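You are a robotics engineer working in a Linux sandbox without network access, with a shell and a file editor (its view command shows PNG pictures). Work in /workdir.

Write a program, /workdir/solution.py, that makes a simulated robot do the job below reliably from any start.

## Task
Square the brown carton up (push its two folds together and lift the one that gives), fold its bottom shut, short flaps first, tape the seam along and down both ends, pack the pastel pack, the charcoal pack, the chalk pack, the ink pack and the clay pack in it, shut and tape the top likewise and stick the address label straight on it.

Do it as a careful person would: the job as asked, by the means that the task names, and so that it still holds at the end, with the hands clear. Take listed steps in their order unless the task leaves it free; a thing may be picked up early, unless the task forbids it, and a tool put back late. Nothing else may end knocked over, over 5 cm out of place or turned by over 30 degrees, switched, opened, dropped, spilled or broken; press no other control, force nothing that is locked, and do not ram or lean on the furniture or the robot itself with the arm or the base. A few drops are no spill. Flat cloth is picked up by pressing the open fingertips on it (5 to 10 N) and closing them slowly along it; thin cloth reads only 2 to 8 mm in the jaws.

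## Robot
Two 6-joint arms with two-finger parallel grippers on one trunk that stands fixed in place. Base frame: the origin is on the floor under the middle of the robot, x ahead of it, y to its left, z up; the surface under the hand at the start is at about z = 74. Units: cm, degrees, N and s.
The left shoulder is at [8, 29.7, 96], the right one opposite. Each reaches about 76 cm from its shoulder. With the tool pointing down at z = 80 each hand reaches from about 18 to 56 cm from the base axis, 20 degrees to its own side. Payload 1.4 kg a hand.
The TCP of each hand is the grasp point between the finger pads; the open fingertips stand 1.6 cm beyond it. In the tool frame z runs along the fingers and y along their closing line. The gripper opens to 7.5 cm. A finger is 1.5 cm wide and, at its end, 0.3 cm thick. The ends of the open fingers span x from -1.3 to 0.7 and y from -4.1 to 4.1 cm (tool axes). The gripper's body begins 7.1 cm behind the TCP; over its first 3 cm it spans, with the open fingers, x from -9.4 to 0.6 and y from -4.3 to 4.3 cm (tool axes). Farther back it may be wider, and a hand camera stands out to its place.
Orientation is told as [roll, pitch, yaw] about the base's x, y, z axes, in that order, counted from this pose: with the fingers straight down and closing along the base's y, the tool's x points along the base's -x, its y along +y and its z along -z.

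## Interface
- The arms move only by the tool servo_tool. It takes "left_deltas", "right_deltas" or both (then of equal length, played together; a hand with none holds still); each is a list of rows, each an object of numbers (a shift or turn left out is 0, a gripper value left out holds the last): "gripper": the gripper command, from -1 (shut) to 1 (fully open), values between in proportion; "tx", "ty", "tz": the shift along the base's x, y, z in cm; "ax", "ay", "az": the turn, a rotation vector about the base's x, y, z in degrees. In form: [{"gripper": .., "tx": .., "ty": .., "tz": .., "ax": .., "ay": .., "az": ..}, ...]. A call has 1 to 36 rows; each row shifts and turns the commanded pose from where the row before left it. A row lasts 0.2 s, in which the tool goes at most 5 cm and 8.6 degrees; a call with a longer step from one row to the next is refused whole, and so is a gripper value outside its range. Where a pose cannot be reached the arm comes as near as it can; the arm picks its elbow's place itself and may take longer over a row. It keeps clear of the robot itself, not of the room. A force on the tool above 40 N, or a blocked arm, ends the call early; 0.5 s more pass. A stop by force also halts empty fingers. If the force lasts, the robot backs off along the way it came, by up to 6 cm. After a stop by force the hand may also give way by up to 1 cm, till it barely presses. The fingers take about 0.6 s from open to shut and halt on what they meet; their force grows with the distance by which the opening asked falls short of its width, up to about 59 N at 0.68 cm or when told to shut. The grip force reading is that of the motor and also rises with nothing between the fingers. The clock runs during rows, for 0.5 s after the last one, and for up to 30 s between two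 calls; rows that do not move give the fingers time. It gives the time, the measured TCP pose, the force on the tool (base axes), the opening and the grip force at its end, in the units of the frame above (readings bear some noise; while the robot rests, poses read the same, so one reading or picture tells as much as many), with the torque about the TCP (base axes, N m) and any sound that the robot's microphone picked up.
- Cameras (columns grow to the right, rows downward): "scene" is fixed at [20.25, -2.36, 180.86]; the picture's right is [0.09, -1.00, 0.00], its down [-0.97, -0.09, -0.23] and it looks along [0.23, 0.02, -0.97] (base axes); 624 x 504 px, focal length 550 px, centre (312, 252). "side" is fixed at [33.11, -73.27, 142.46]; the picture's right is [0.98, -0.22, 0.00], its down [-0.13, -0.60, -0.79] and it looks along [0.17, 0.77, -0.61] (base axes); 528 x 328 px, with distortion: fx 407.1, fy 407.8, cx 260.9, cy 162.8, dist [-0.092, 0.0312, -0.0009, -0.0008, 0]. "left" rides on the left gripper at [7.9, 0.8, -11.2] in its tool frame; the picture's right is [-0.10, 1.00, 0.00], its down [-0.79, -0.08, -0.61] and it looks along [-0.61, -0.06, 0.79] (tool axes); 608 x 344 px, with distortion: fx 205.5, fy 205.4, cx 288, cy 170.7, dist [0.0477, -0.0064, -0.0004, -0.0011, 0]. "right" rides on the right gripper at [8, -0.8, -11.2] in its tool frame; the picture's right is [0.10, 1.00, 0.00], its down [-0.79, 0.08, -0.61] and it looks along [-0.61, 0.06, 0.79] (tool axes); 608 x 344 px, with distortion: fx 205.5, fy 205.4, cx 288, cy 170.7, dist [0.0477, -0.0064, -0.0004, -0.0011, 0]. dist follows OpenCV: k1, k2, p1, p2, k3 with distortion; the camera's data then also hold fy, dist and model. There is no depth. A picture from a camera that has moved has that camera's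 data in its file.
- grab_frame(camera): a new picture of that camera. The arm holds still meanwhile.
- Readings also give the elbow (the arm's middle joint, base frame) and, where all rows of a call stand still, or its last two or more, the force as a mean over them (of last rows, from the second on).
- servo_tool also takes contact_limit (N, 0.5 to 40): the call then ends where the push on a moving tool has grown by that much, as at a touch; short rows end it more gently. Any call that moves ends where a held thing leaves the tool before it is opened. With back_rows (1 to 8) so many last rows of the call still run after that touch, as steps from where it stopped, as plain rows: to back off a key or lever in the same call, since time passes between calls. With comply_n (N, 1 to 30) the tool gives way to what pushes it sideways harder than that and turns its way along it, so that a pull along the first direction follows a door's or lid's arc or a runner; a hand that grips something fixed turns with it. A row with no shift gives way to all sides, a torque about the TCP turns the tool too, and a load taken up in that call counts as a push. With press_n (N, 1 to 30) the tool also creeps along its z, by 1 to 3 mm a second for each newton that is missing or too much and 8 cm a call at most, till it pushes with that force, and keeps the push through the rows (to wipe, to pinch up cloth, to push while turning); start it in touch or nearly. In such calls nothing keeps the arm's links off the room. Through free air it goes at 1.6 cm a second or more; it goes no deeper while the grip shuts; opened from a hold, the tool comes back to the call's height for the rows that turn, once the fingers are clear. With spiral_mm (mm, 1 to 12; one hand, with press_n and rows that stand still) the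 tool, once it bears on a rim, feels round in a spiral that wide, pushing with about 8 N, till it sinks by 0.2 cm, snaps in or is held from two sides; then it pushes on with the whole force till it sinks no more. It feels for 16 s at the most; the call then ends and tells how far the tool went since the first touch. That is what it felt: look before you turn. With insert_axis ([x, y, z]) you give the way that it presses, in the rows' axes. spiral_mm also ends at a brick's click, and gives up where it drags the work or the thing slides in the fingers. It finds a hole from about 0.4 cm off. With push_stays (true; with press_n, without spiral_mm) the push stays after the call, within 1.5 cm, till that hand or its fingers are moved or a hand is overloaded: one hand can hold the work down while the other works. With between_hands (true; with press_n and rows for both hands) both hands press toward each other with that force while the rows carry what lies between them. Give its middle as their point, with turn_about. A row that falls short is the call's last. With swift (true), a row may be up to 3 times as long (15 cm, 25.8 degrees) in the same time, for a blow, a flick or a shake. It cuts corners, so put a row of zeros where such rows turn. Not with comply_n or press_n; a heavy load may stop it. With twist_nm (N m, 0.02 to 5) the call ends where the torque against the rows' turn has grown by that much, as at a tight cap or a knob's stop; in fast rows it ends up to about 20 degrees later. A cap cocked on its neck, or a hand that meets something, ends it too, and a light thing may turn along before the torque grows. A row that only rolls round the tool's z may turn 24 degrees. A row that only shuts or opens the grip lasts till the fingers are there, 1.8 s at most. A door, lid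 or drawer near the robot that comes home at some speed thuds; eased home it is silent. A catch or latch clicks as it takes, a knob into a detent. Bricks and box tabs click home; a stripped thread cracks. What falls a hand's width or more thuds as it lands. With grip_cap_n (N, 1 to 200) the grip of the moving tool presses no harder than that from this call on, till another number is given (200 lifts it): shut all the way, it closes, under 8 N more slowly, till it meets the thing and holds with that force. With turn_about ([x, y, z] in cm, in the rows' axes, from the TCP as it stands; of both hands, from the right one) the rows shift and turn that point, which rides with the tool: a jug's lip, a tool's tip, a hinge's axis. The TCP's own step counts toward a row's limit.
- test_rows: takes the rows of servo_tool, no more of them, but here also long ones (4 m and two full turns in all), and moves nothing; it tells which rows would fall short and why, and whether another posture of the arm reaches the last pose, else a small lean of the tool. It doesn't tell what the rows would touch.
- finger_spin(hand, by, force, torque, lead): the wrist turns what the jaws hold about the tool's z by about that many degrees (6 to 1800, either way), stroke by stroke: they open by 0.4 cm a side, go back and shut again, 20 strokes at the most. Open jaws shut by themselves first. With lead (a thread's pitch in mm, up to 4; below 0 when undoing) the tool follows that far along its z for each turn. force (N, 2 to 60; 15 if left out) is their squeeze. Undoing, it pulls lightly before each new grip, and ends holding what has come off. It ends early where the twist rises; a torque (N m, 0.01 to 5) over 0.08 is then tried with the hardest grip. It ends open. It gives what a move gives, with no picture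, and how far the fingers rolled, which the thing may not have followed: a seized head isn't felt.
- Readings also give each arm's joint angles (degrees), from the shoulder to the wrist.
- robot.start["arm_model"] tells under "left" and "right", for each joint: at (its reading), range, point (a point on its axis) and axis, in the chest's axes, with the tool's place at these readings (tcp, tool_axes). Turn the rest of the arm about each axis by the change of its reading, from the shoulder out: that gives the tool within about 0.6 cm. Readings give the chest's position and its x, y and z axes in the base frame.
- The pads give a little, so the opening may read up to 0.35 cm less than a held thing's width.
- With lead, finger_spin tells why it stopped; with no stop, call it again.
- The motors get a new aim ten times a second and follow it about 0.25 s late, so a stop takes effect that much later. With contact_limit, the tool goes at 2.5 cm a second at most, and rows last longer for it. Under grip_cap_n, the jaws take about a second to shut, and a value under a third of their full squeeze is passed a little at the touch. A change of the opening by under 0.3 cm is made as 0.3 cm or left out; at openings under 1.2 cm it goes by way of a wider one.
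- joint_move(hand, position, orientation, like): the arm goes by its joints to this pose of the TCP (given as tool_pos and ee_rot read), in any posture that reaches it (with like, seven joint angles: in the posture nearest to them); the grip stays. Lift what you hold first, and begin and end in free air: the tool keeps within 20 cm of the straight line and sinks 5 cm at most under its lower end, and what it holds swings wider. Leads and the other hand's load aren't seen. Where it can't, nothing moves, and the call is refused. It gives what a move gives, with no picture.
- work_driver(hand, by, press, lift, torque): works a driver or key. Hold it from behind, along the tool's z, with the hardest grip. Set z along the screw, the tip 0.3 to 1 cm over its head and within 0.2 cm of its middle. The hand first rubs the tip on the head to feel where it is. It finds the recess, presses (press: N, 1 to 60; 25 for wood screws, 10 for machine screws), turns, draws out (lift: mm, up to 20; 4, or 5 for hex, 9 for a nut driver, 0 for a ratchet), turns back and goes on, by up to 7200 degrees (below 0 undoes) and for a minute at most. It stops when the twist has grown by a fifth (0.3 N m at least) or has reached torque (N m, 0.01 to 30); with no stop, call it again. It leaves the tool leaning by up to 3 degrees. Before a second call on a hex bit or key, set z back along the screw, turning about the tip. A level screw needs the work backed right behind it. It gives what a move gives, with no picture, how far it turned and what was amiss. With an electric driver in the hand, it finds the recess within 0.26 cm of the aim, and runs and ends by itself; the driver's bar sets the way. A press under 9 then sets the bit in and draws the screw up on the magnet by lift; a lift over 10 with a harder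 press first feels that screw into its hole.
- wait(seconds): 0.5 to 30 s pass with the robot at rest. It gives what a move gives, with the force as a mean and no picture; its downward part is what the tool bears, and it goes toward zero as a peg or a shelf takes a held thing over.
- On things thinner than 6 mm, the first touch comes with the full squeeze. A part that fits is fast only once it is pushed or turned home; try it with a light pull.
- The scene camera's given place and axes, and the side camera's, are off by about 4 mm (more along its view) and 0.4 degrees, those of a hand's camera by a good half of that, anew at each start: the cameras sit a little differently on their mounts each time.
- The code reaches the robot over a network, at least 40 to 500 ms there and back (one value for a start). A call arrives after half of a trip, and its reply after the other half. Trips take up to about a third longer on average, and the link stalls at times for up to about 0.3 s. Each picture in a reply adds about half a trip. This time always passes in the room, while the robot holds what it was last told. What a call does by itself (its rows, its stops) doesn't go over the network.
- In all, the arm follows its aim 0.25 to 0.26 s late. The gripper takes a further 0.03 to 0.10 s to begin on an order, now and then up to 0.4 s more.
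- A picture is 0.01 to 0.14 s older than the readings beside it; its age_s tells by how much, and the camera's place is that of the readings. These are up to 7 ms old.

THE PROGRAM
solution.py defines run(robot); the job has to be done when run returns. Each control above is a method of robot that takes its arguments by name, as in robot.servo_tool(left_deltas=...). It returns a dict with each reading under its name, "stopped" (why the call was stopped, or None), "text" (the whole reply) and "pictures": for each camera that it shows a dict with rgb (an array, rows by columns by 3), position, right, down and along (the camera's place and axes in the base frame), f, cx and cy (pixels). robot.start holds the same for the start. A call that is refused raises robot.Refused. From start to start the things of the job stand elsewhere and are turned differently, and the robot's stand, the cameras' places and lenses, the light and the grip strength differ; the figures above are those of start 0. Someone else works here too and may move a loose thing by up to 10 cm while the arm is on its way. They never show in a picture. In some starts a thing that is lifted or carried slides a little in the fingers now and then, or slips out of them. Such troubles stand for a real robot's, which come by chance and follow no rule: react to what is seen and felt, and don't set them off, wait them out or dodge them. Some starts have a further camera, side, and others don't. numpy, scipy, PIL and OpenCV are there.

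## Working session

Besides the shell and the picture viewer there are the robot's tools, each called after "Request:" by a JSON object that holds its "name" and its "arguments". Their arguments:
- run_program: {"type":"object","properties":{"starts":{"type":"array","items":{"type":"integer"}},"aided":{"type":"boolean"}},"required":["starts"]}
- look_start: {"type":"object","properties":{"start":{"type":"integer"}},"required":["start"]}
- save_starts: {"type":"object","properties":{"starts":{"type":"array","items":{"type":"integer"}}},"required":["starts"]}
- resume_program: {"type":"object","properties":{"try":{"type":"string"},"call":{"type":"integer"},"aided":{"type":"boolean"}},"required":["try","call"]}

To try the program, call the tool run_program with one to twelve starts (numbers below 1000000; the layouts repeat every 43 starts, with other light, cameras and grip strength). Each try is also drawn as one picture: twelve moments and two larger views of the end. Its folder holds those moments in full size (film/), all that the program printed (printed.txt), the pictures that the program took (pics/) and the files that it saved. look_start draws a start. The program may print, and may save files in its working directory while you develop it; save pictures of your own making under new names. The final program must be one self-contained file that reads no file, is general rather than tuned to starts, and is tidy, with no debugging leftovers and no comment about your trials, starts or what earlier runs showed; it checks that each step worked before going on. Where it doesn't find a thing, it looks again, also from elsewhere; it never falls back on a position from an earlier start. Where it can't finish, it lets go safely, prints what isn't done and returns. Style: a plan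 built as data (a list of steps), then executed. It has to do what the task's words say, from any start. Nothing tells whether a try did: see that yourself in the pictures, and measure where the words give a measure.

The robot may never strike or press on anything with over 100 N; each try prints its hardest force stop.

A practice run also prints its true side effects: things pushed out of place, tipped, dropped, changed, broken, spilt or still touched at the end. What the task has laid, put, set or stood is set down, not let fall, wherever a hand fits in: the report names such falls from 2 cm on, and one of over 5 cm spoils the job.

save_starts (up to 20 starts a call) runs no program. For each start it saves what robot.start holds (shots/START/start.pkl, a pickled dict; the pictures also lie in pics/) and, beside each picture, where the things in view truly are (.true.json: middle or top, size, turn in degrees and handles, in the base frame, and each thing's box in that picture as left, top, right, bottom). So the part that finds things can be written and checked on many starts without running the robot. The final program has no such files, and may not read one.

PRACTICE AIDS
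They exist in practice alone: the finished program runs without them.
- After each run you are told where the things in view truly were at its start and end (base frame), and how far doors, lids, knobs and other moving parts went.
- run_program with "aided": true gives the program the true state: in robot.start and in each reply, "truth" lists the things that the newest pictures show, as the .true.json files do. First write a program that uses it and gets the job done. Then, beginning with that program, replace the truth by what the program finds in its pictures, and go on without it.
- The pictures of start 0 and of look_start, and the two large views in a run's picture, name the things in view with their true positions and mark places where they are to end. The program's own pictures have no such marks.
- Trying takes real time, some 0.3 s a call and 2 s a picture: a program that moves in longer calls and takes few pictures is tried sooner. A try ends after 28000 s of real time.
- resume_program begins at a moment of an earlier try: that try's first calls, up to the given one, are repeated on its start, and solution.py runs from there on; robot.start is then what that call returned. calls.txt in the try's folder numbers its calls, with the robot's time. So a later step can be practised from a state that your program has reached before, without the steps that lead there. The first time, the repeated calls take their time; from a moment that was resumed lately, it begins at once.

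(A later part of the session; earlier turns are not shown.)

View /workdir/v/a.png

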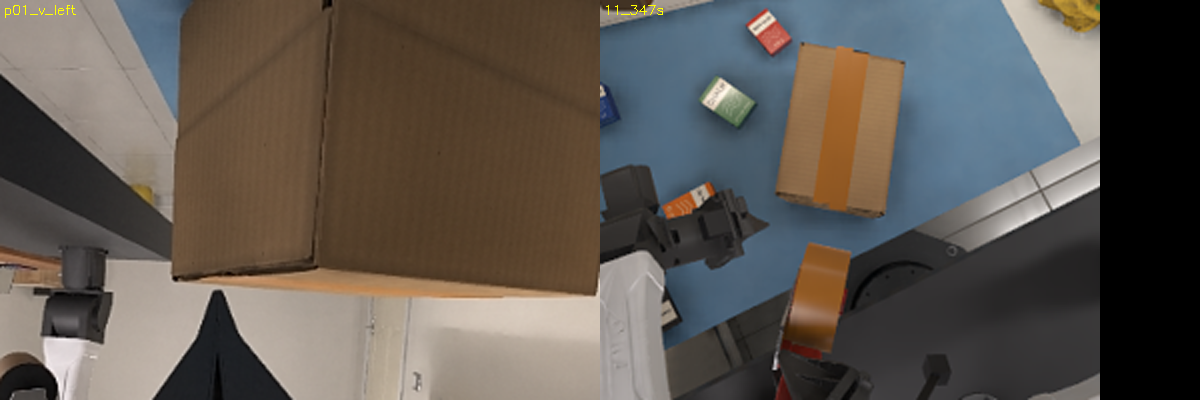

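```bash
cd /workdir; ls; ls dev parts runs | head -150; cat solution.py
```

```text
dev
mont.py
parts
pics
runs
shots
solution.py
st.py
start0
v
dev:
__pycache__
avg_gun.py
cam.py
chk1.py
dv.py
kin.py
lay.py
reach_anchor.py
reach_anchor2.py
reach_gun.py
reach_gun2.py
reach_gun3.py
reach_gun4.py
reach_gun5.py
reach_p6.py
reach_p7.py
reach_pinch.py
reach_sq.py
reach_t1.py
reach_v2.py
reach_v2b.py
rig.py
room.py
s_c.py
s_d.py
s_e.py
s_f.py
stage_a.py
stage_a2.py
stage_b.py
stage_b2.py
stage_b3.py
stage_c.py

parts:
p0_head.py
p1_motion.py

runs:
003_start4
004_start4
005_start4
006_start4
006_start47
007_start47
008_start39
009_start39
010_start39
011_start39
012_start39
013_start39
014_start39
015_start33
015_start4
016_start33
017_start16
017_start33
017_start4
018_start16
018_start33
018_start4
019_start4
020_start4
021_start4
022_start33
023_start16
024_start16
024_start33
024_start39
025_start16
025_start33
025_start39
026_start39
027_start33
028_start39
029_start39
030_start39
031_start39
032_start39
033_start39
034_start39
035_start39
036_start39
037_start39
038_start39
039_start39
040_start39
041_start39
042_start39
043_start39
044_start39
045_start39
046_start39
047_start39
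048_start39
049_start39
050_start39
051_start39
052_start39
053_start39
054_start39
055_start39
056_start39
057_start39
058_start39
import sys; sys.path.insert(0,'/workdir/dev')
from s_f import *
def run(robot):
    g,(c,yaw)=resume(robot,'055_start39/ck_down.pkl'); top=91.85; t,B=axes(yaw); h='right'
    g.solids['wall']=block((50,54,120),(80,10,60))
    def go(*pts,pic=False,speed=0.8):
        g.line(h,*[gun_aim(c,yaw,top,*p,side=0.5) for p in pts],speed=speed,spin=4); r=roller(g,c,yaw,top)
        print('want',pts[-1],'got',r.round(1),'F',(g.force(h)@t).round(1),g.force(h)[2]); return r
    for dz in np.arange(-1,5,0.6):
        r=go((12.6,dz,33,-7,0))
        if r[0]<10.3 or r[1]>1.3: break
    go((12.6,-2,33,-7,0)); go((12.6,-5,33,-7,0)); go((12.6,-5,55,-7,0)); go((17,-3,60,0,0),(19,7,55,0,0))
    g.line('left',anchor_pose(c,yaw,top,0),anchor_pose(c,yaw,top,5,b=8),speed=2)
    C=V(*c[:2],88); b=eye_pose(g,'left',C+t*22+B*21+Z*6,C+t*12); g.line('left',b[2],hold=1); g.pic('left','v')
```

```bash
cd /workdir; cat parts/p0_head.py parts/p1_motion.py dev/dv.py
```

```text
"""Squares up, tapes, packs, shuts and labels the brown carton.

Lengths are in cm, angles in degrees and forces in N, in the robot's base frame.
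A pose is a pair (point, rotation matrix).
"""
import cv2
import numpy as np
from scipy.optimize import least_squares, minimize
from scipy.spatial.transform import Rotation

X, Y, Z = np.eye(3)
DOWN = np.diag([-1.0, 1.0, -1.0])
SIDE = {"left": 1, "right": -1}
TABLE = 74.0


class Failed(Exception):
    """A step did not work."""


def vec(*values):
    return np.array(values, float)


def norm(v):
    return np.linalg.norm(v, axis=-1)


def unit(v):
    return v / norm(v)[..., None]


def sin(degrees):
    return np.sin(np.radians(degrees))


def cos(degrees):
    return np.cos(np.radians(degrees))


def heading(v):
    return np.degrees(np.arctan2(v[..., 1], v[..., 0]))


def wrap(degrees, period=360):
    return (degrees + period / 2) % period - period / 2


def turn(axis, degrees):
    return Rotation.from_rotvec(np.multiply.outer(np.radians(degrees), unit(axis))).as_matrix()


def turn_between(a, b):
    return Rotation.from_matrix(b @ a.T).as_rotvec(degrees=True)


def frame(z, x):
    """The rotation whose z axis is z and whose x axis is nearest to x."""
    z = unit(z)
    y = unit(np.cross(z, x))
    return np.stack([np.cross(y, z), y, z], -1)


def at_height(point, z):
    return vec(point[0], point[1], z)


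def shifted(pose, by):
    return pose[0] + by, pose[1]


def backed(pose, by):
    """The pose drawn back along its fingers."""
    return pose[0] - by * pose[1][:, 2], pose[1]


def placing(spot, point, rotation):
    """The pose that puts a spot given in tool axes on a point."""
    return point - rotation @ spot, rotation


# ---------------------------------------------------------------- the arms

UPPER_ARM, FOREARM, WRIST, HAND, HAND_OFFSET, ELBOW_KINK = 26.4, 25.22, 7.4, 16.63, 4.4, 13.76
JOINT_LOW, JOINT_HIGH = vec(-148, -88, 22, -88, 2, -118), vec(173, 118, 175, 88, 178, 118)
JOINT_STIFFNESS = vec(80, 80, 80, 10, 10, 10) * 100
OPEN = 7.5


def arm_base(hand):
    return vec(6, 30 * SIDE[hand], 96)


def forward(hand, q):
    """Tool point, tool axes and the chain shoulder, elbow, wrist, hand for joint angles (..., 6)."""
    s = SIDE[hand]
    q1, q2, q3, q4, q5, q6 = (q[..., i, None] for i in range(6))
    out = cos(q1) * X - s * sin(q1) * Y
    side = np.cross(Z, out)
    shoulder = arm_base(hand) + 2 * out
    elbow = shoulder + UPPER_ARM * (sin(q2) * out + cos(q2) * Z)
    wrist = elbow + FOREARM * (sin(q2 + q3 - ELBOW_KINK) * out + cos(q2 + q3 - ELBOW_KINK) * Z)
    link = sin(q2 + q3 + q4) * out + cos(q2 + q3 + q4) * Z
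    root = wrist + WRIST * link
    z = sin(q5) * link - s * cos(q5) * side
    across = sin(q5) * side + s * cos(q5) * link
    y = cos(q6) * across - s * sin(q6) * np.cross(z, across)
    x = np.cross(y, z)
    return root + HAND * z + HAND_OFFSET * x, np.stack([x, y, z], -1), (shoulder, elbow, wrist, root)


def inverse(hand, point, rotation):
    """Joint angles for poses, and how many degrees they keep from the arm's limits."""
    s = SIDE[hand]
    x, y, z = (rotation[..., i] for i in range(3))
    d = point - HAND * z - HAND_OFFSET * x - arm_base(hand)
    out = unit(d * (1, 1, 0))
    side = np.cross(Z, out)
    swing = np.degrees(np.arcsin(np.clip((z * side).sum(-1), -1, 1)))
    pitch = np.degrees(np.arctan2(-z[..., 2], (z * out).sum(-1)))
    link = cos(pitch)[..., None] * out - sin(pitch)[..., None] * Z
    u, v = (d * out).sum(-1) - 2 - WRIST * cos(pitch), d[..., 2] + WRIST * sin(pitch)
    span = np.hypot(u, v)
    bend = np.degrees(np.arccos(np.clip((span ** 2 - UPPER_ARM ** 2 - FOREARM ** 2) / (2 * UPPER_ARM * FOREARM), -1, 1)))
    q2 = np.degrees(np.arctan2(u, v) - np.arctan2(FOREARM * sin(bend), UPPER_ARM + FOREARM * cos(bend)))
    q3 = bend + ELBOW_KINK
    across = cos(swing)[..., None] * side - sin(swing)[..., None] * link
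    roll = np.degrees(np.arctan2((np.cross(across, y) * z).sum(-1), (across * y).sum(-1)))
    q = np.stack([-s * heading(d), q2, q3, pitch - q2 - q3 + 90, 90 + s * swing, -s * roll], -1)
    beyond = np.maximum(span - UPPER_ARM - FOREARM, 0)
    return q, np.minimum(q - JOINT_LOW, JOINT_HIGH - q).min(-1) - 10 * beyond


def pushing(hand, pose, spot, force):
    """The aim with which the soft joints bring a spot of the tool to bear with this force at this pose."""
    q = inverse(hand, *pose)[0]
    point, rotation, _ = forward(hand, q + np.vstack([np.zeros(6), 0.01 * np.eye(6)]))
    spots = point + rotation @ spot
    torque = (spots[1:] - spots[0]) @ force / np.radians(0.01)
    return forward(hand, np.clip(q + np.degrees(torque / JOINT_STIFFNESS), JOINT_LOW + 1, JOINT_HIGH - 1))[:2]


def hand_balls(width):
    """Balls (x, y, z, radius) in tool axes that fill the gripper and its camera."""
    finger = [(-0.3, 0.2, 1.0, 0.6), (-0.6, 0.3, -0.8, 1.0), (-2.2, 0.3, -1.0, 0.7), (-0.8, 0.7, -3.2, 1.3),
              (-3.8, 0.5, -3.4, 1.2), (-1.0, 0.9, -5.8, 1.5), (-4.0, 0.8, -5.8, 1.5), (-6.6, 0.6, -6.0, 1.3)]
    balls = [(x, s * (y + width / 2), z, r) for x, y, z, r in finger for s in (-1, 1)]
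    balls += [(x, y, -8.8, 1.8) for x in (-1.2, -4.4, -7.6) for y in (-3, 0, 3)]
    balls += [(-4.4, 0, -12.5, 3.3), (1.5, 0, -12, 1.0), (4.5, 0, -12, 1.0), (8.5, 0, -12.2, 2.0)]
    return np.array(balls)


def arm_balls(hand, q, balls):
    """Centres (..., n, 3) and radii (n) of the balls of a whole arm."""
    point, rotation, (shoulder, elbow, wrist, root) = forward(hand, q)
    links = [elbow + f * (wrist - elbow) for f in (0, 0.25, 0.5, 0.75, 1)] + [root, (shoulder + elbow) / 2]
    tool = point[..., None, :] + balls[:, :3] @ np.swapaxes(rotation, -1, -2)
    return np.concatenate([np.stack(links, -2), tool], -2), np.r_[5, 4, 3.6, 3.6, 4, 4, 4.5, balls[:, 3]]


def block(centre, half, rotation=np.eye(3)):
    return vec(*centre), rotation, vec(*half)


def block_distance(solid, points):
    centre, rotation, half = solid
    d = np.abs((points - centre) @ rotation) - half
    return norm(np.maximum(d, 0)) + np.minimum(d.max(-1), 0)


def between(a, b, count):
    spin = turn_between(a[1], b[1])
    return [(a[0] + f * (b[0] - a[0]), Rotation.from_rotvec(f * spin, degrees=True).as_matrix() @ a[1])
            for f in np.arange(1, count + 1) / count]


class Rig:
    """Moves the arms, and knows what they must keep clear of."""

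    def __init__(self, robot):
        self.robot, self.reading = robot, robot.start
        self.aim = {hand: self.pose(hand) for hand in SIDE}
        self.load = {hand: np.zeros((0, 4)) for hand in SIDE}
        self.solids = {"table": block((80, 0, TABLE - 5), (70, 120, 5)), "mount": block((-5, 0, 86), (20, 45, 3)),
                       "mast": block((-4, 0, 130), (3, 3, 45))}
        self.random = np.random.default_rng(0)

    def pose(self, hand):
        rotation = Rotation.from_euler("xyz", self.reading[hand + "_ee_rot"], degrees=True).as_matrix()
        return vec(*self.reading[hand + "_tool_pos"]), rotation @ DOWN

    def spot(self, hand, spot):
        point, rotation = self.pose(hand)
        return point + rotation @ spot

    def width(self, hand):
        return self.reading[hand + "_width"]

    def force(self, hand):
        return vec(*self.reading[hand + "_force"])

    def call(self, control, **arguments):
        reply = getattr(self.robot, control)(**arguments)
        if "left_tool_pos" in reply:
            self.reading = reply
        return reply

    def wait(self, seconds):
        self.call("wait", seconds=seconds)

    def play(self, paths, widths=None, hold=0, **options):
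        """Runs the hands through lists of poses, a row each. Tells why they stopped, if they did."""
        count = max(len(path) for path in paths.values()) + hold
        paths = {hand: path + path[-1:] * (count - len(path)) for hand, path in paths.items()}
        for first in range(0, count, 36):
            deltas = {}
            for hand, path in paths.items():
                rows = deltas[hand + "_deltas"] = []
                for pose in path[first:first + 36]:
                    step = np.r_[pose[0] - self.aim[hand][0], turn_between(self.aim[hand][1], pose[1])]
                    rows.append(dict(zip(("tx", "ty", "tz", "ax", "ay", "az"), step.round(4).tolist())))
                    self.aim[hand] = pose
                if first == 0 and hand in (widths or {}):
                    rows[0]["gripper"] = float(np.clip(2 * widths[hand] / OPEN - 1, -1, 1))
            reply = self.call("servo_tool", **deltas, **options)
            stop = reply["stopped"] or ("out of reach" if "out of reach" in reply["text"] else None)
            if stop:
                self.aim.update({hand: self.pose(hand) for hand in paths})
                return stop
        return None

    def follow(self, ways, speed=3.0, spin=7.0, **options):
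        """Moves the hands together on straight lines through lists of poses."""
        paths = {hand: [self.aim[hand]] for hand in ways}
        for goals in zip(*ways.values()):
            count = 1
            for hand, goal in zip(ways, goals):
                last = paths[hand][-1]
                joints = np.abs(inverse(hand, *goal)[0] - inverse(hand, *last)[0]).max()
                count = max(count, norm(goal[0] - last[0]) / speed, norm(turn_between(last[1], goal[1])) / spin, joints / 9)
            for hand, goal in zip(ways, goals):
                paths[hand] += between(paths[hand][-1], goal, int(np.ceil(count - 1e-6)))
        return self.play({hand: path[1:] for hand, path in paths.items()}, **options)

    def line(self, hand, *poses, width=None, **options):
        return self.follow({hand: poses}, widths=None if width is None else {hand: width}, **options)

    def shift(self, hand, by, **options):
        return self.line(hand, shifted(self.aim[hand], by), **options)

    def grip(self, hand, width, **options):
        return self.line(hand, self.aim[hand], width=width, hold=3, **options)

    def settle(self, hand, point, within=0.2, tries=2):
        """Takes out what friction and load leave between the tool and a point."""
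        for _ in range(tries):
            error = point - self.pose(hand)[0]
            if norm(error) > within:
                self.shift(hand, error, hold=1)

    def clearance(self, hand, q, width=None, ignore=(), other=True):
        """The least gap between an arm, with its load, and the solids and the other arm."""
        balls = np.vstack([hand_balls(self.width(hand) if width is None else width), self.load[hand]])
        centres, radii = arm_balls(hand, q, balls)
        gaps = [(block_distance(solid, centres) - radii).min(-1) for name, solid in self.solids.items()
                if not name.startswith(ignore)]
        if other:
            far = "right" if hand == "left" else "left"
            balls = np.vstack([hand_balls(self.width(far)), self.load[far]])
            others, sizes = arm_balls(far, inverse(far, *self.pose(far))[0], balls)
            squares = (centres ** 2).sum(-1)[..., None] + (others ** 2).sum(-1) - 2 * centres @ others.T
            gaps.append((np.sqrt(np.maximum(squares, 0)) - radii[:, None] - sizes).min((-1, -2)) - 1)
        return np.min(gaps, 0)

    def route(self, hand, goal, width, ignore):
        """Joint angles through which an arm gets to a pose with room to spare."""
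        (start, _), (end, margin) = inverse(hand, *self.aim[hand]), inverse(hand, *goal)
        if margin < 0:
            raise Failed(f"the {hand} arm cannot reach {goal[0].round()}")
        ends = self.clearance(hand, np.array([start, end]), width, ignore)
        f = np.linspace(0, 1, 25)
        wanted = np.minimum(3, np.minimum(ends[0] - 0.3 + 8 * f, ends[1] - 0.3 + 8 * (1 - f)))
        mix = np.array([np.interp(f, (0, 1 / 3, 2 / 3, 1), row) for row in np.eye(4)]).T
        best, cost, spread = start + np.linspace(0, 1, 4)[:, None] * (end - start), np.inf, 0
        for spread in (0, 15, 25, 25, 15, 30, 10, 20, 10, 30, 10, 5):
            ways = best + np.zeros((60 if spread else 1, 1, 1))
            ways[:, 1:3] += spread * self.random.normal(size=(len(ways), 1, 6)) * (0.7, 1, 1, 1, 1, 0.5)
            ways[:, 1:3] += spread * self.random.normal(size=(len(ways), 2, 6)) * 0.4
            ways[:, 1:3] = np.clip(ways[:, 1:3], JOINT_LOW + (5, 60, 8, 2, 8, 0), JOINT_HIGH - (5, 5, 4, 2, 8, 0))
            lack = np.maximum(wanted - self.clearance(hand, mix @ ways, width, ignore), 0).max(-1)
            costs = 400 * lack + np.abs(np.diff(ways, axis=1)).max(-1).sum(-1)
            if costs.min() < cost:
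                best, cost, short = ways[costs.argmin()], costs.min(), lack[costs.argmin()]
            if short < 0.2:
                break
        if short > 2:
            raise Failed(f"the {hand} arm finds no free way to {goal[0].round()}")
        return best

    def travel(self, hand, goal, width=None, ignore=(), speed=4.6, spin=8.0, hold=0):
        """Moves a hand through free air, round what is in the way."""
        way = self.route(hand, goal, None if width is None else max(width, self.width(hand)), ignore)
        f = np.linspace(0, 3, 241)
        q = np.array([np.interp(f, range(4), joint) for joint in way.T]).T
        points, rotations, _ = forward(hand, q)
        spins = Rotation.from_matrix(rotations[1:] @ np.swapaxes(rotations[:-1], 1, 2)).magnitude()
        rows = np.max([norm(np.diff(points, axis=0)) / speed, np.degrees(spins) / spin, np.abs(np.diff(q, axis=0)).max(1) / 10], 0)
        rows = np.r_[0, np.cumsum(rows * np.interp(f[1:], (0, 0.3, 2.6, 3), (1.6, 1, 1, 1.8)) + 1e-6)]
        marks = np.interp(np.linspace(0, rows[-1], int(rows[-1]) + 2)[1:], rows, f)
        points, rotations, _ = forward(hand, np.array([np.interp(marks, range(4), joint) for joint in way.T]).T)
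        stop = self.play({hand: list(zip(points, rotations))}, None if width is None else {hand: width}, hold)
        if stop:
            raise Failed(f"the {hand} arm was stopped on its way: {stop}")

"""dev layer: loads the parts into one namespace, adds logging, truth and checkpoints"""
import glob, pickle, os, sys, time
for _f in sorted(glob.glob('/workdir/parts/p*.py')): exec(compile(open(_f).read(),_f,'exec'),globals())
np.set_printoptions(precision=2,suppress=True,linewidth=220)
V=vec
class DRig(Rig):
    def __init__(s,robot,n=0):
        Rig.__init__(s,robot); s.n=n; s.truth={}; s.k=0; s.note(robot.start); s.log=[]
    def __getstate__(s): return {k:v for k,v in s.__dict__.items() if k!='robot'}
    def note(s,r):
        for t in r.get('truth') or []: s.truth[t['name']]=t
    def call(s,control,**kw):
        s.n+=1; r=Rig.call(s,control,**kw); s.note(r)
        for l in r.get('text','').split('\n'):
            if any(w in l.lower() for w in ('sound','heard','micro')): print('   SOUND [%d]'%s.n,l[:200])
        if control=='servo_tool' and 'out of reach' in r['text']: print('   !! [%d]'%s.n,[l[:200] for l in r['text'].split('\n') if 'out of reach' in l])
        elif r.get('stopped') and 'contact_limit' not in kw: print('   !! [%d]'%s.n,r['stopped'][:110])
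        return r
    def route(s,h,goal,width,ignore):
        w=Rig.route(s,h,goal,width,ignore); q=np.array([np.interp(np.linspace(0,3,31),range(4),j) for j in w.T]).T; c=s.clearance(h,q,width,ignore)
        if c[3:-3].min()<2: print('   route',h,'[%d] clearance'%s.n,c[::3].round(1))
        return w
    def show(s,h,tag=''):
        p,R=s.pose(h); q,m=inverse(h,*s.aim[h])
        print(f"[{s.n}] {tag} {h[0]} t{s.reading['clock']} p{p.round(1)} e{(p-s.aim[h][0]).round(1)} r{turn_between(s.aim[h][1],R).round(0)} m{m:.0f} F{s.force(h)} w{s.width(h)}")
    def pic(s,cam,name=''):
        r=s.call('grab_frame',camera=cam); P=r['pictures'][cam]; s.k+=1; name=f'p{s.k:02d}_{name}_{cam}'
        cv2.imwrite(name+'.png',P['rgb'][:,:,::-1])
        pickle.dump(dict(P=P,r={k:v for k,v in s.reading.items() if k not in('pictures','arm_model')},truth=r.get('truth'),aim=dict(s.aim)),open(name+'.pkl','wb'))
        return P
    def save(s,name,extra=None):
        pickle.dump((s,extra),open(f'ck_{name}.pkl','wb')); print('CHECKPOINT',name,'call',s.n,'t',s.reading['clock'])
    def box(s,tag='',cam='scene'):
        r=s.call('grab_frame',camera=cam); T={t['name']:t for t in r['truth']}
        W={k:V(*T[n]['centre']) for k,n in (('f','brown carton'),('b','brown carton back wall'),('l','brown carton left wall'),('r','brown carton right wall')) if n in T}
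        ax=[T[n]['axis'] for n in T if n.endswith('wall')]
        fl=' '.join('%s%s%d'%(k[13],k.split()[3][0],round(t['now'])) for k,t in sorted(T.items()) if k.endswith('flap') and abs(t['now'])>1.5)
        c=(W['f']+W['b'])/2 if 'f' in W and 'b' in W else (W['l']+W['r'])/2 if 'l' in W and 'r' in W else None
        yaw=T['brown carton']['yaw']%180 if 'brown carton' in T else None
        if tag is not None: print(tag,'c',None if c is None else c.round(1),'yaw',yaw,'axis',ax[:1],'shear',s.truth['brown carton left wall']['now'],fl,'F',s.force('left').round(),s.force('right').round())
        return c,yaw
    def world(s):
        for k,t in s.truth.items():
            if k.endswith('pack') or k in('red tape gun','label feeder'):
                s.solids[k.split()[-2] if 'gun' not in k else 'gun']=block(t['centre'],V(*t['size'])/2,turn(Z,t['yaw']))
def old(robot,path):
    sys.path.insert(0,'/workdir/dev'); o=pickle.load(open('/workdir/runs/'+path,'rb'))
    s=DRig.__new__(DRig); s.robot=type('R',(),{'start':o.r}); Rig.__init__(s,s.robot); s.robot=robot; s.aim=dict(o.cmd); s.n=o.n; s.truth=o.truth; s.k=0; return s
def resume(robot,path):
    s,extra=pickle.load(open('/workdir/runs/'+path,'rb')); s.robot=robot; s.k=0; return s,extra
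```

```bash
cd /workdir; cat dev/s_e.py dev/s_f.py
```

```text
from s_d import *
ROLLER=V(23.5,-3.5,0); ROLL=V(13,2.6,0); COM=V(11,1,0)
PLAIN=(V(1.5,0,-0.8),DOWN); FLIPPED=(V(5,0,-0.8),np.diag([1.,-1,-1]))
GUNBALLS=np.array([(13,2.6,0,5.5),(23.3,-3,1.3,1.8),(23.3,-3,-1.3,1.8),(19.5,0,0,2.7)]+[(x,0,0,1.5) for x in (-5,-2,1,4)])
def compose(a,b): return a[0]+a[1]@b[0],a[1]@b[1]
def inv(a): return -a[1].T@a[0],a[1].T
def local(grasp,p): return grasp[1].T@(p-grasp[0])
def carrying(pose,grasp,force=np.zeros(3)):
    h='right'; q=inverse(h,*pose)[0]
    a=inverse(h,*pushing(h,pose,local(grasp,COM),4.5*Z))[0]; b=inverse(h,*pushing(h,pose,local(grasp,ROLLER),force))[0]
    return forward(h,np.clip(a+b-q,JOINT_LOW+1,JOINT_HIGH-1))[:2]
def take_gun(g,G,grasp):
    h='right'; P=compose(G,grasp); g.solids.pop('gun',None); g.solids['gun']=block(G[0]+G[1]@V(16,1.5,0),(9,6.5,2.9),G[1])
    g.travel(h,shifted(P,Z*6),width=6,hold=1); g.settle(h,P[0]+Z*6,0.3,1); g.shift(h,-Z*6,speed=2,hold=1); g.settle(h,P[0],0.25); g.show(h,'at handle'); g.grip(h,0); g.show(h,'shut')
    del g.solids['gun']; g.load[h]=np.array([(*local(grasp,b[:3]),b[3]) for b in GUNBALLS])
    g.line(h,carrying(shifted(P,Z*2.5),grasp),speed=1,hold=1); g.show(h,'lifted')
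def put_gun(g,G,grasp):
    h='right'; P=compose(G,grasp)
    g.line(h,carrying(shifted(P,Z*2.5),grasp),speed=2,spin=5); g.line(h,shifted(P,Z*0.2),speed=0.6,hold=1); g.show(h,'down')
    g.grip(h,6); g.load[h]=np.zeros((0,4)); g.shift(h,Z*6)
def gun_truth(g,cam='right'):
    g.pic(cam,'gun'); t=g.truth['red tape gun']; print('gun',t['handles'],t['yaw'],t['tilt']); return V(*t['handles'][0]),turn(Z,t['yaw'])
def work(c,yaw,top,s,dz,e,side=0):
    t,B=axes(yaw); x=-(cos(e)*t+sin(e)*Z); R=frame(np.cross(Z,t),x)
    return compose(placing(ROLLER,V(*c[:2],top+dz)+t*s+B*side,R),FLIPPED)
def roller(g,c,yaw,top):
    t,B=axes(yaw); d=g.spot('right',local(FLIPPED,ROLLER))-V(*c[:2],top); x=g.pose('right')[1][:,0]
    return V(d@t,d[2],d@B,np.degrees(np.arctan2(-x[2],-x@t)))
def gun_aim(c,yaw,top,s,dz,e,ft=0,fz=0,side=0):
    h='right'; t,B=axes(yaw); pose=work(c,yaw,top,s,dz,e,side); q=inverse(h,*pose)[0]
    a=inverse(h,*pushing(h,pose,local(FLIPPED,COM),2.5*Z))[0]; b=inverse(h,*pushing(h,pose,local(FLIPPED,ROLLER),ft*t+fz*Z))[0]
    return forward(h,np.clip(a+b-q,JOINT_LOW+1,JOINT_HIGH-1))[:2]
import s_e
from s_e import *
TIP=V(0,0,1.6)
FLIPPED=s_e.FLIPPED=(V(5,0,-0.8),turn(Y,-25)@np.diag([1.,-1,-1]))
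def sq_pose(h,c,yaw,z,out=0,lean=52,side=0):
    A,B=axes(yaw); a=A*SIDE[h]; d=turn(Z,yaw if h=='left' else min(yaw,100))@X*SIDE[h]
    R=frame(-d*sin(lean)-Z*cos(lean),d)
    if h=='right': R=turn(d,10)@R
    return placing(TIP,V(*c[:2],z)+a*(11.4+0.6+out)+B*side,R)
def sq_aim(h,c,yaw,z,F,**k): return pushing(h,sq_pose(h,c,yaw,z,**k),TIP,-axes(yaw)[0]*SIDE[h]*F)
def carton(g,c,yaw,top=96): g.solids['carton']=block((c[0],c[1],(74+top)/2),(11.4,7.9,(top-74)/2),turn(Z,yaw))
def steer(g,c,yaw,z,c2,yaw2,F=4):
    for h in SIDE: g.travel(h,sq_pose(h,c,yaw,z,2.5),width=7.5 if h=='left' else 0,hold=1)
    g.follow({h:[sq_aim(h,c,yaw,z,0),sq_aim(h,c,yaw,z,F)] for h in SIDE},speed=1,hold=1); g.box('squeezed')
    for h in SIDE: g.show(h)
    g.follow({h:[sq_aim(h,V(*c[:2])+f*(V(*c2[:2])-c[:2]),yaw+f*(yaw2-yaw),z,F) for f in np.linspace(0.2,1,5)] for h in SIDE},speed=1.2,spin=4,hold=2); g.box('steered')
    g.follow({h:[sq_aim(h,c2,yaw2,z,0),sq_pose(h,c2,yaw2,z,3)] for h in SIDE},speed=1.2); return g.box('free')
def anchor_pose(c,yaw,top,up,s=0,b=3):
    t,B=axes(yaw); d=turn(Z,yaw+120)@X
    return placing(TIP,V(*c[:2],top+0.4+up)+s*t+b*B,frame(d*sin(50)-Z*cos(50),-d)@turn(Z,270))
def roller(g,c,yaw,top):
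    t,B=axes(yaw); d=g.spot('right',local(FLIPPED,ROLLER))-V(*c[:2],top); x=g.pose('right')[1]@FLIPPED[1].T@X
    return V(d@t,d[2],d@B,np.degrees(np.arctan2(-x[2],-x@t)))
def hold_seam(g,c,yaw,zh,F=18,at=7):
    h='left'; P=lambda up: seam_pose(c,yaw,zh,up,at=at,lean=40)
    g.travel(h,P(8),width=7.5,hold=1); g.line(h,P(4.5),hold=1); g.settle(h,P(4.5)[0]); g.box('over')
    for up,f,w in ((3,6,7.5),(2,10,6),(1,13,4.5),(0,F,4)):
        g.line(h,pushing(h,P(up),LT,-Z*f),width=w,speed=1)
    g.show(h)
def tape1(g,c,yaw,top):
    h='right'; t,B=axes(yaw); side=0
    def go(*pts,pic=False,speed=0.8):
        nonlocal side
        g.line(h,*[gun_aim(c,yaw,top,*p,side=side) for p in pts],speed=speed,spin=4); r=roller(g,c,yaw,top); side=np.clip(side-0.6*r[2],-2,2)
        print('want',pts[-1],'got',r.round(1),'F',(g.force(h)@t).round(1),g.force(h)[2],end=' '); g.box('')
        if pic: g.pic('scene','t'); g.pic('left','t')
    return go
def eye_pose(g,h,eye,target,high=22):
    s=SIDE[h]; Rc=Rotation.from_matrix(np.array([(-0.10*s,1,0),(-0.79,-0.08*s,-0.61),(-0.61,-0.06*s,0.79)]).T).as_matrix(); best=[]
    for a in range(0,360,15):
        R=frame(target-eye,X+Z)@turn(Z,a)@turn(X,-high)@Rc.T; P=placing(V(7.9,0.8*s,-11.2),eye,R); q,m=inverse(h,*P)
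        best.append((min(m,20)+5*min(g.clearance(h,q,0),4),a,P))
    return max(best,key=lambda x:x[0])
def look(g,h,eye,target,name='v'):
    b=eye_pose(g,h,eye,target); 
    if b[0]<22: print('poor look',b[0]); return
    g.travel(h,b[2],width=0 if not len(g.load[h]) else None,hold=1); return g.pic(h,name)
```

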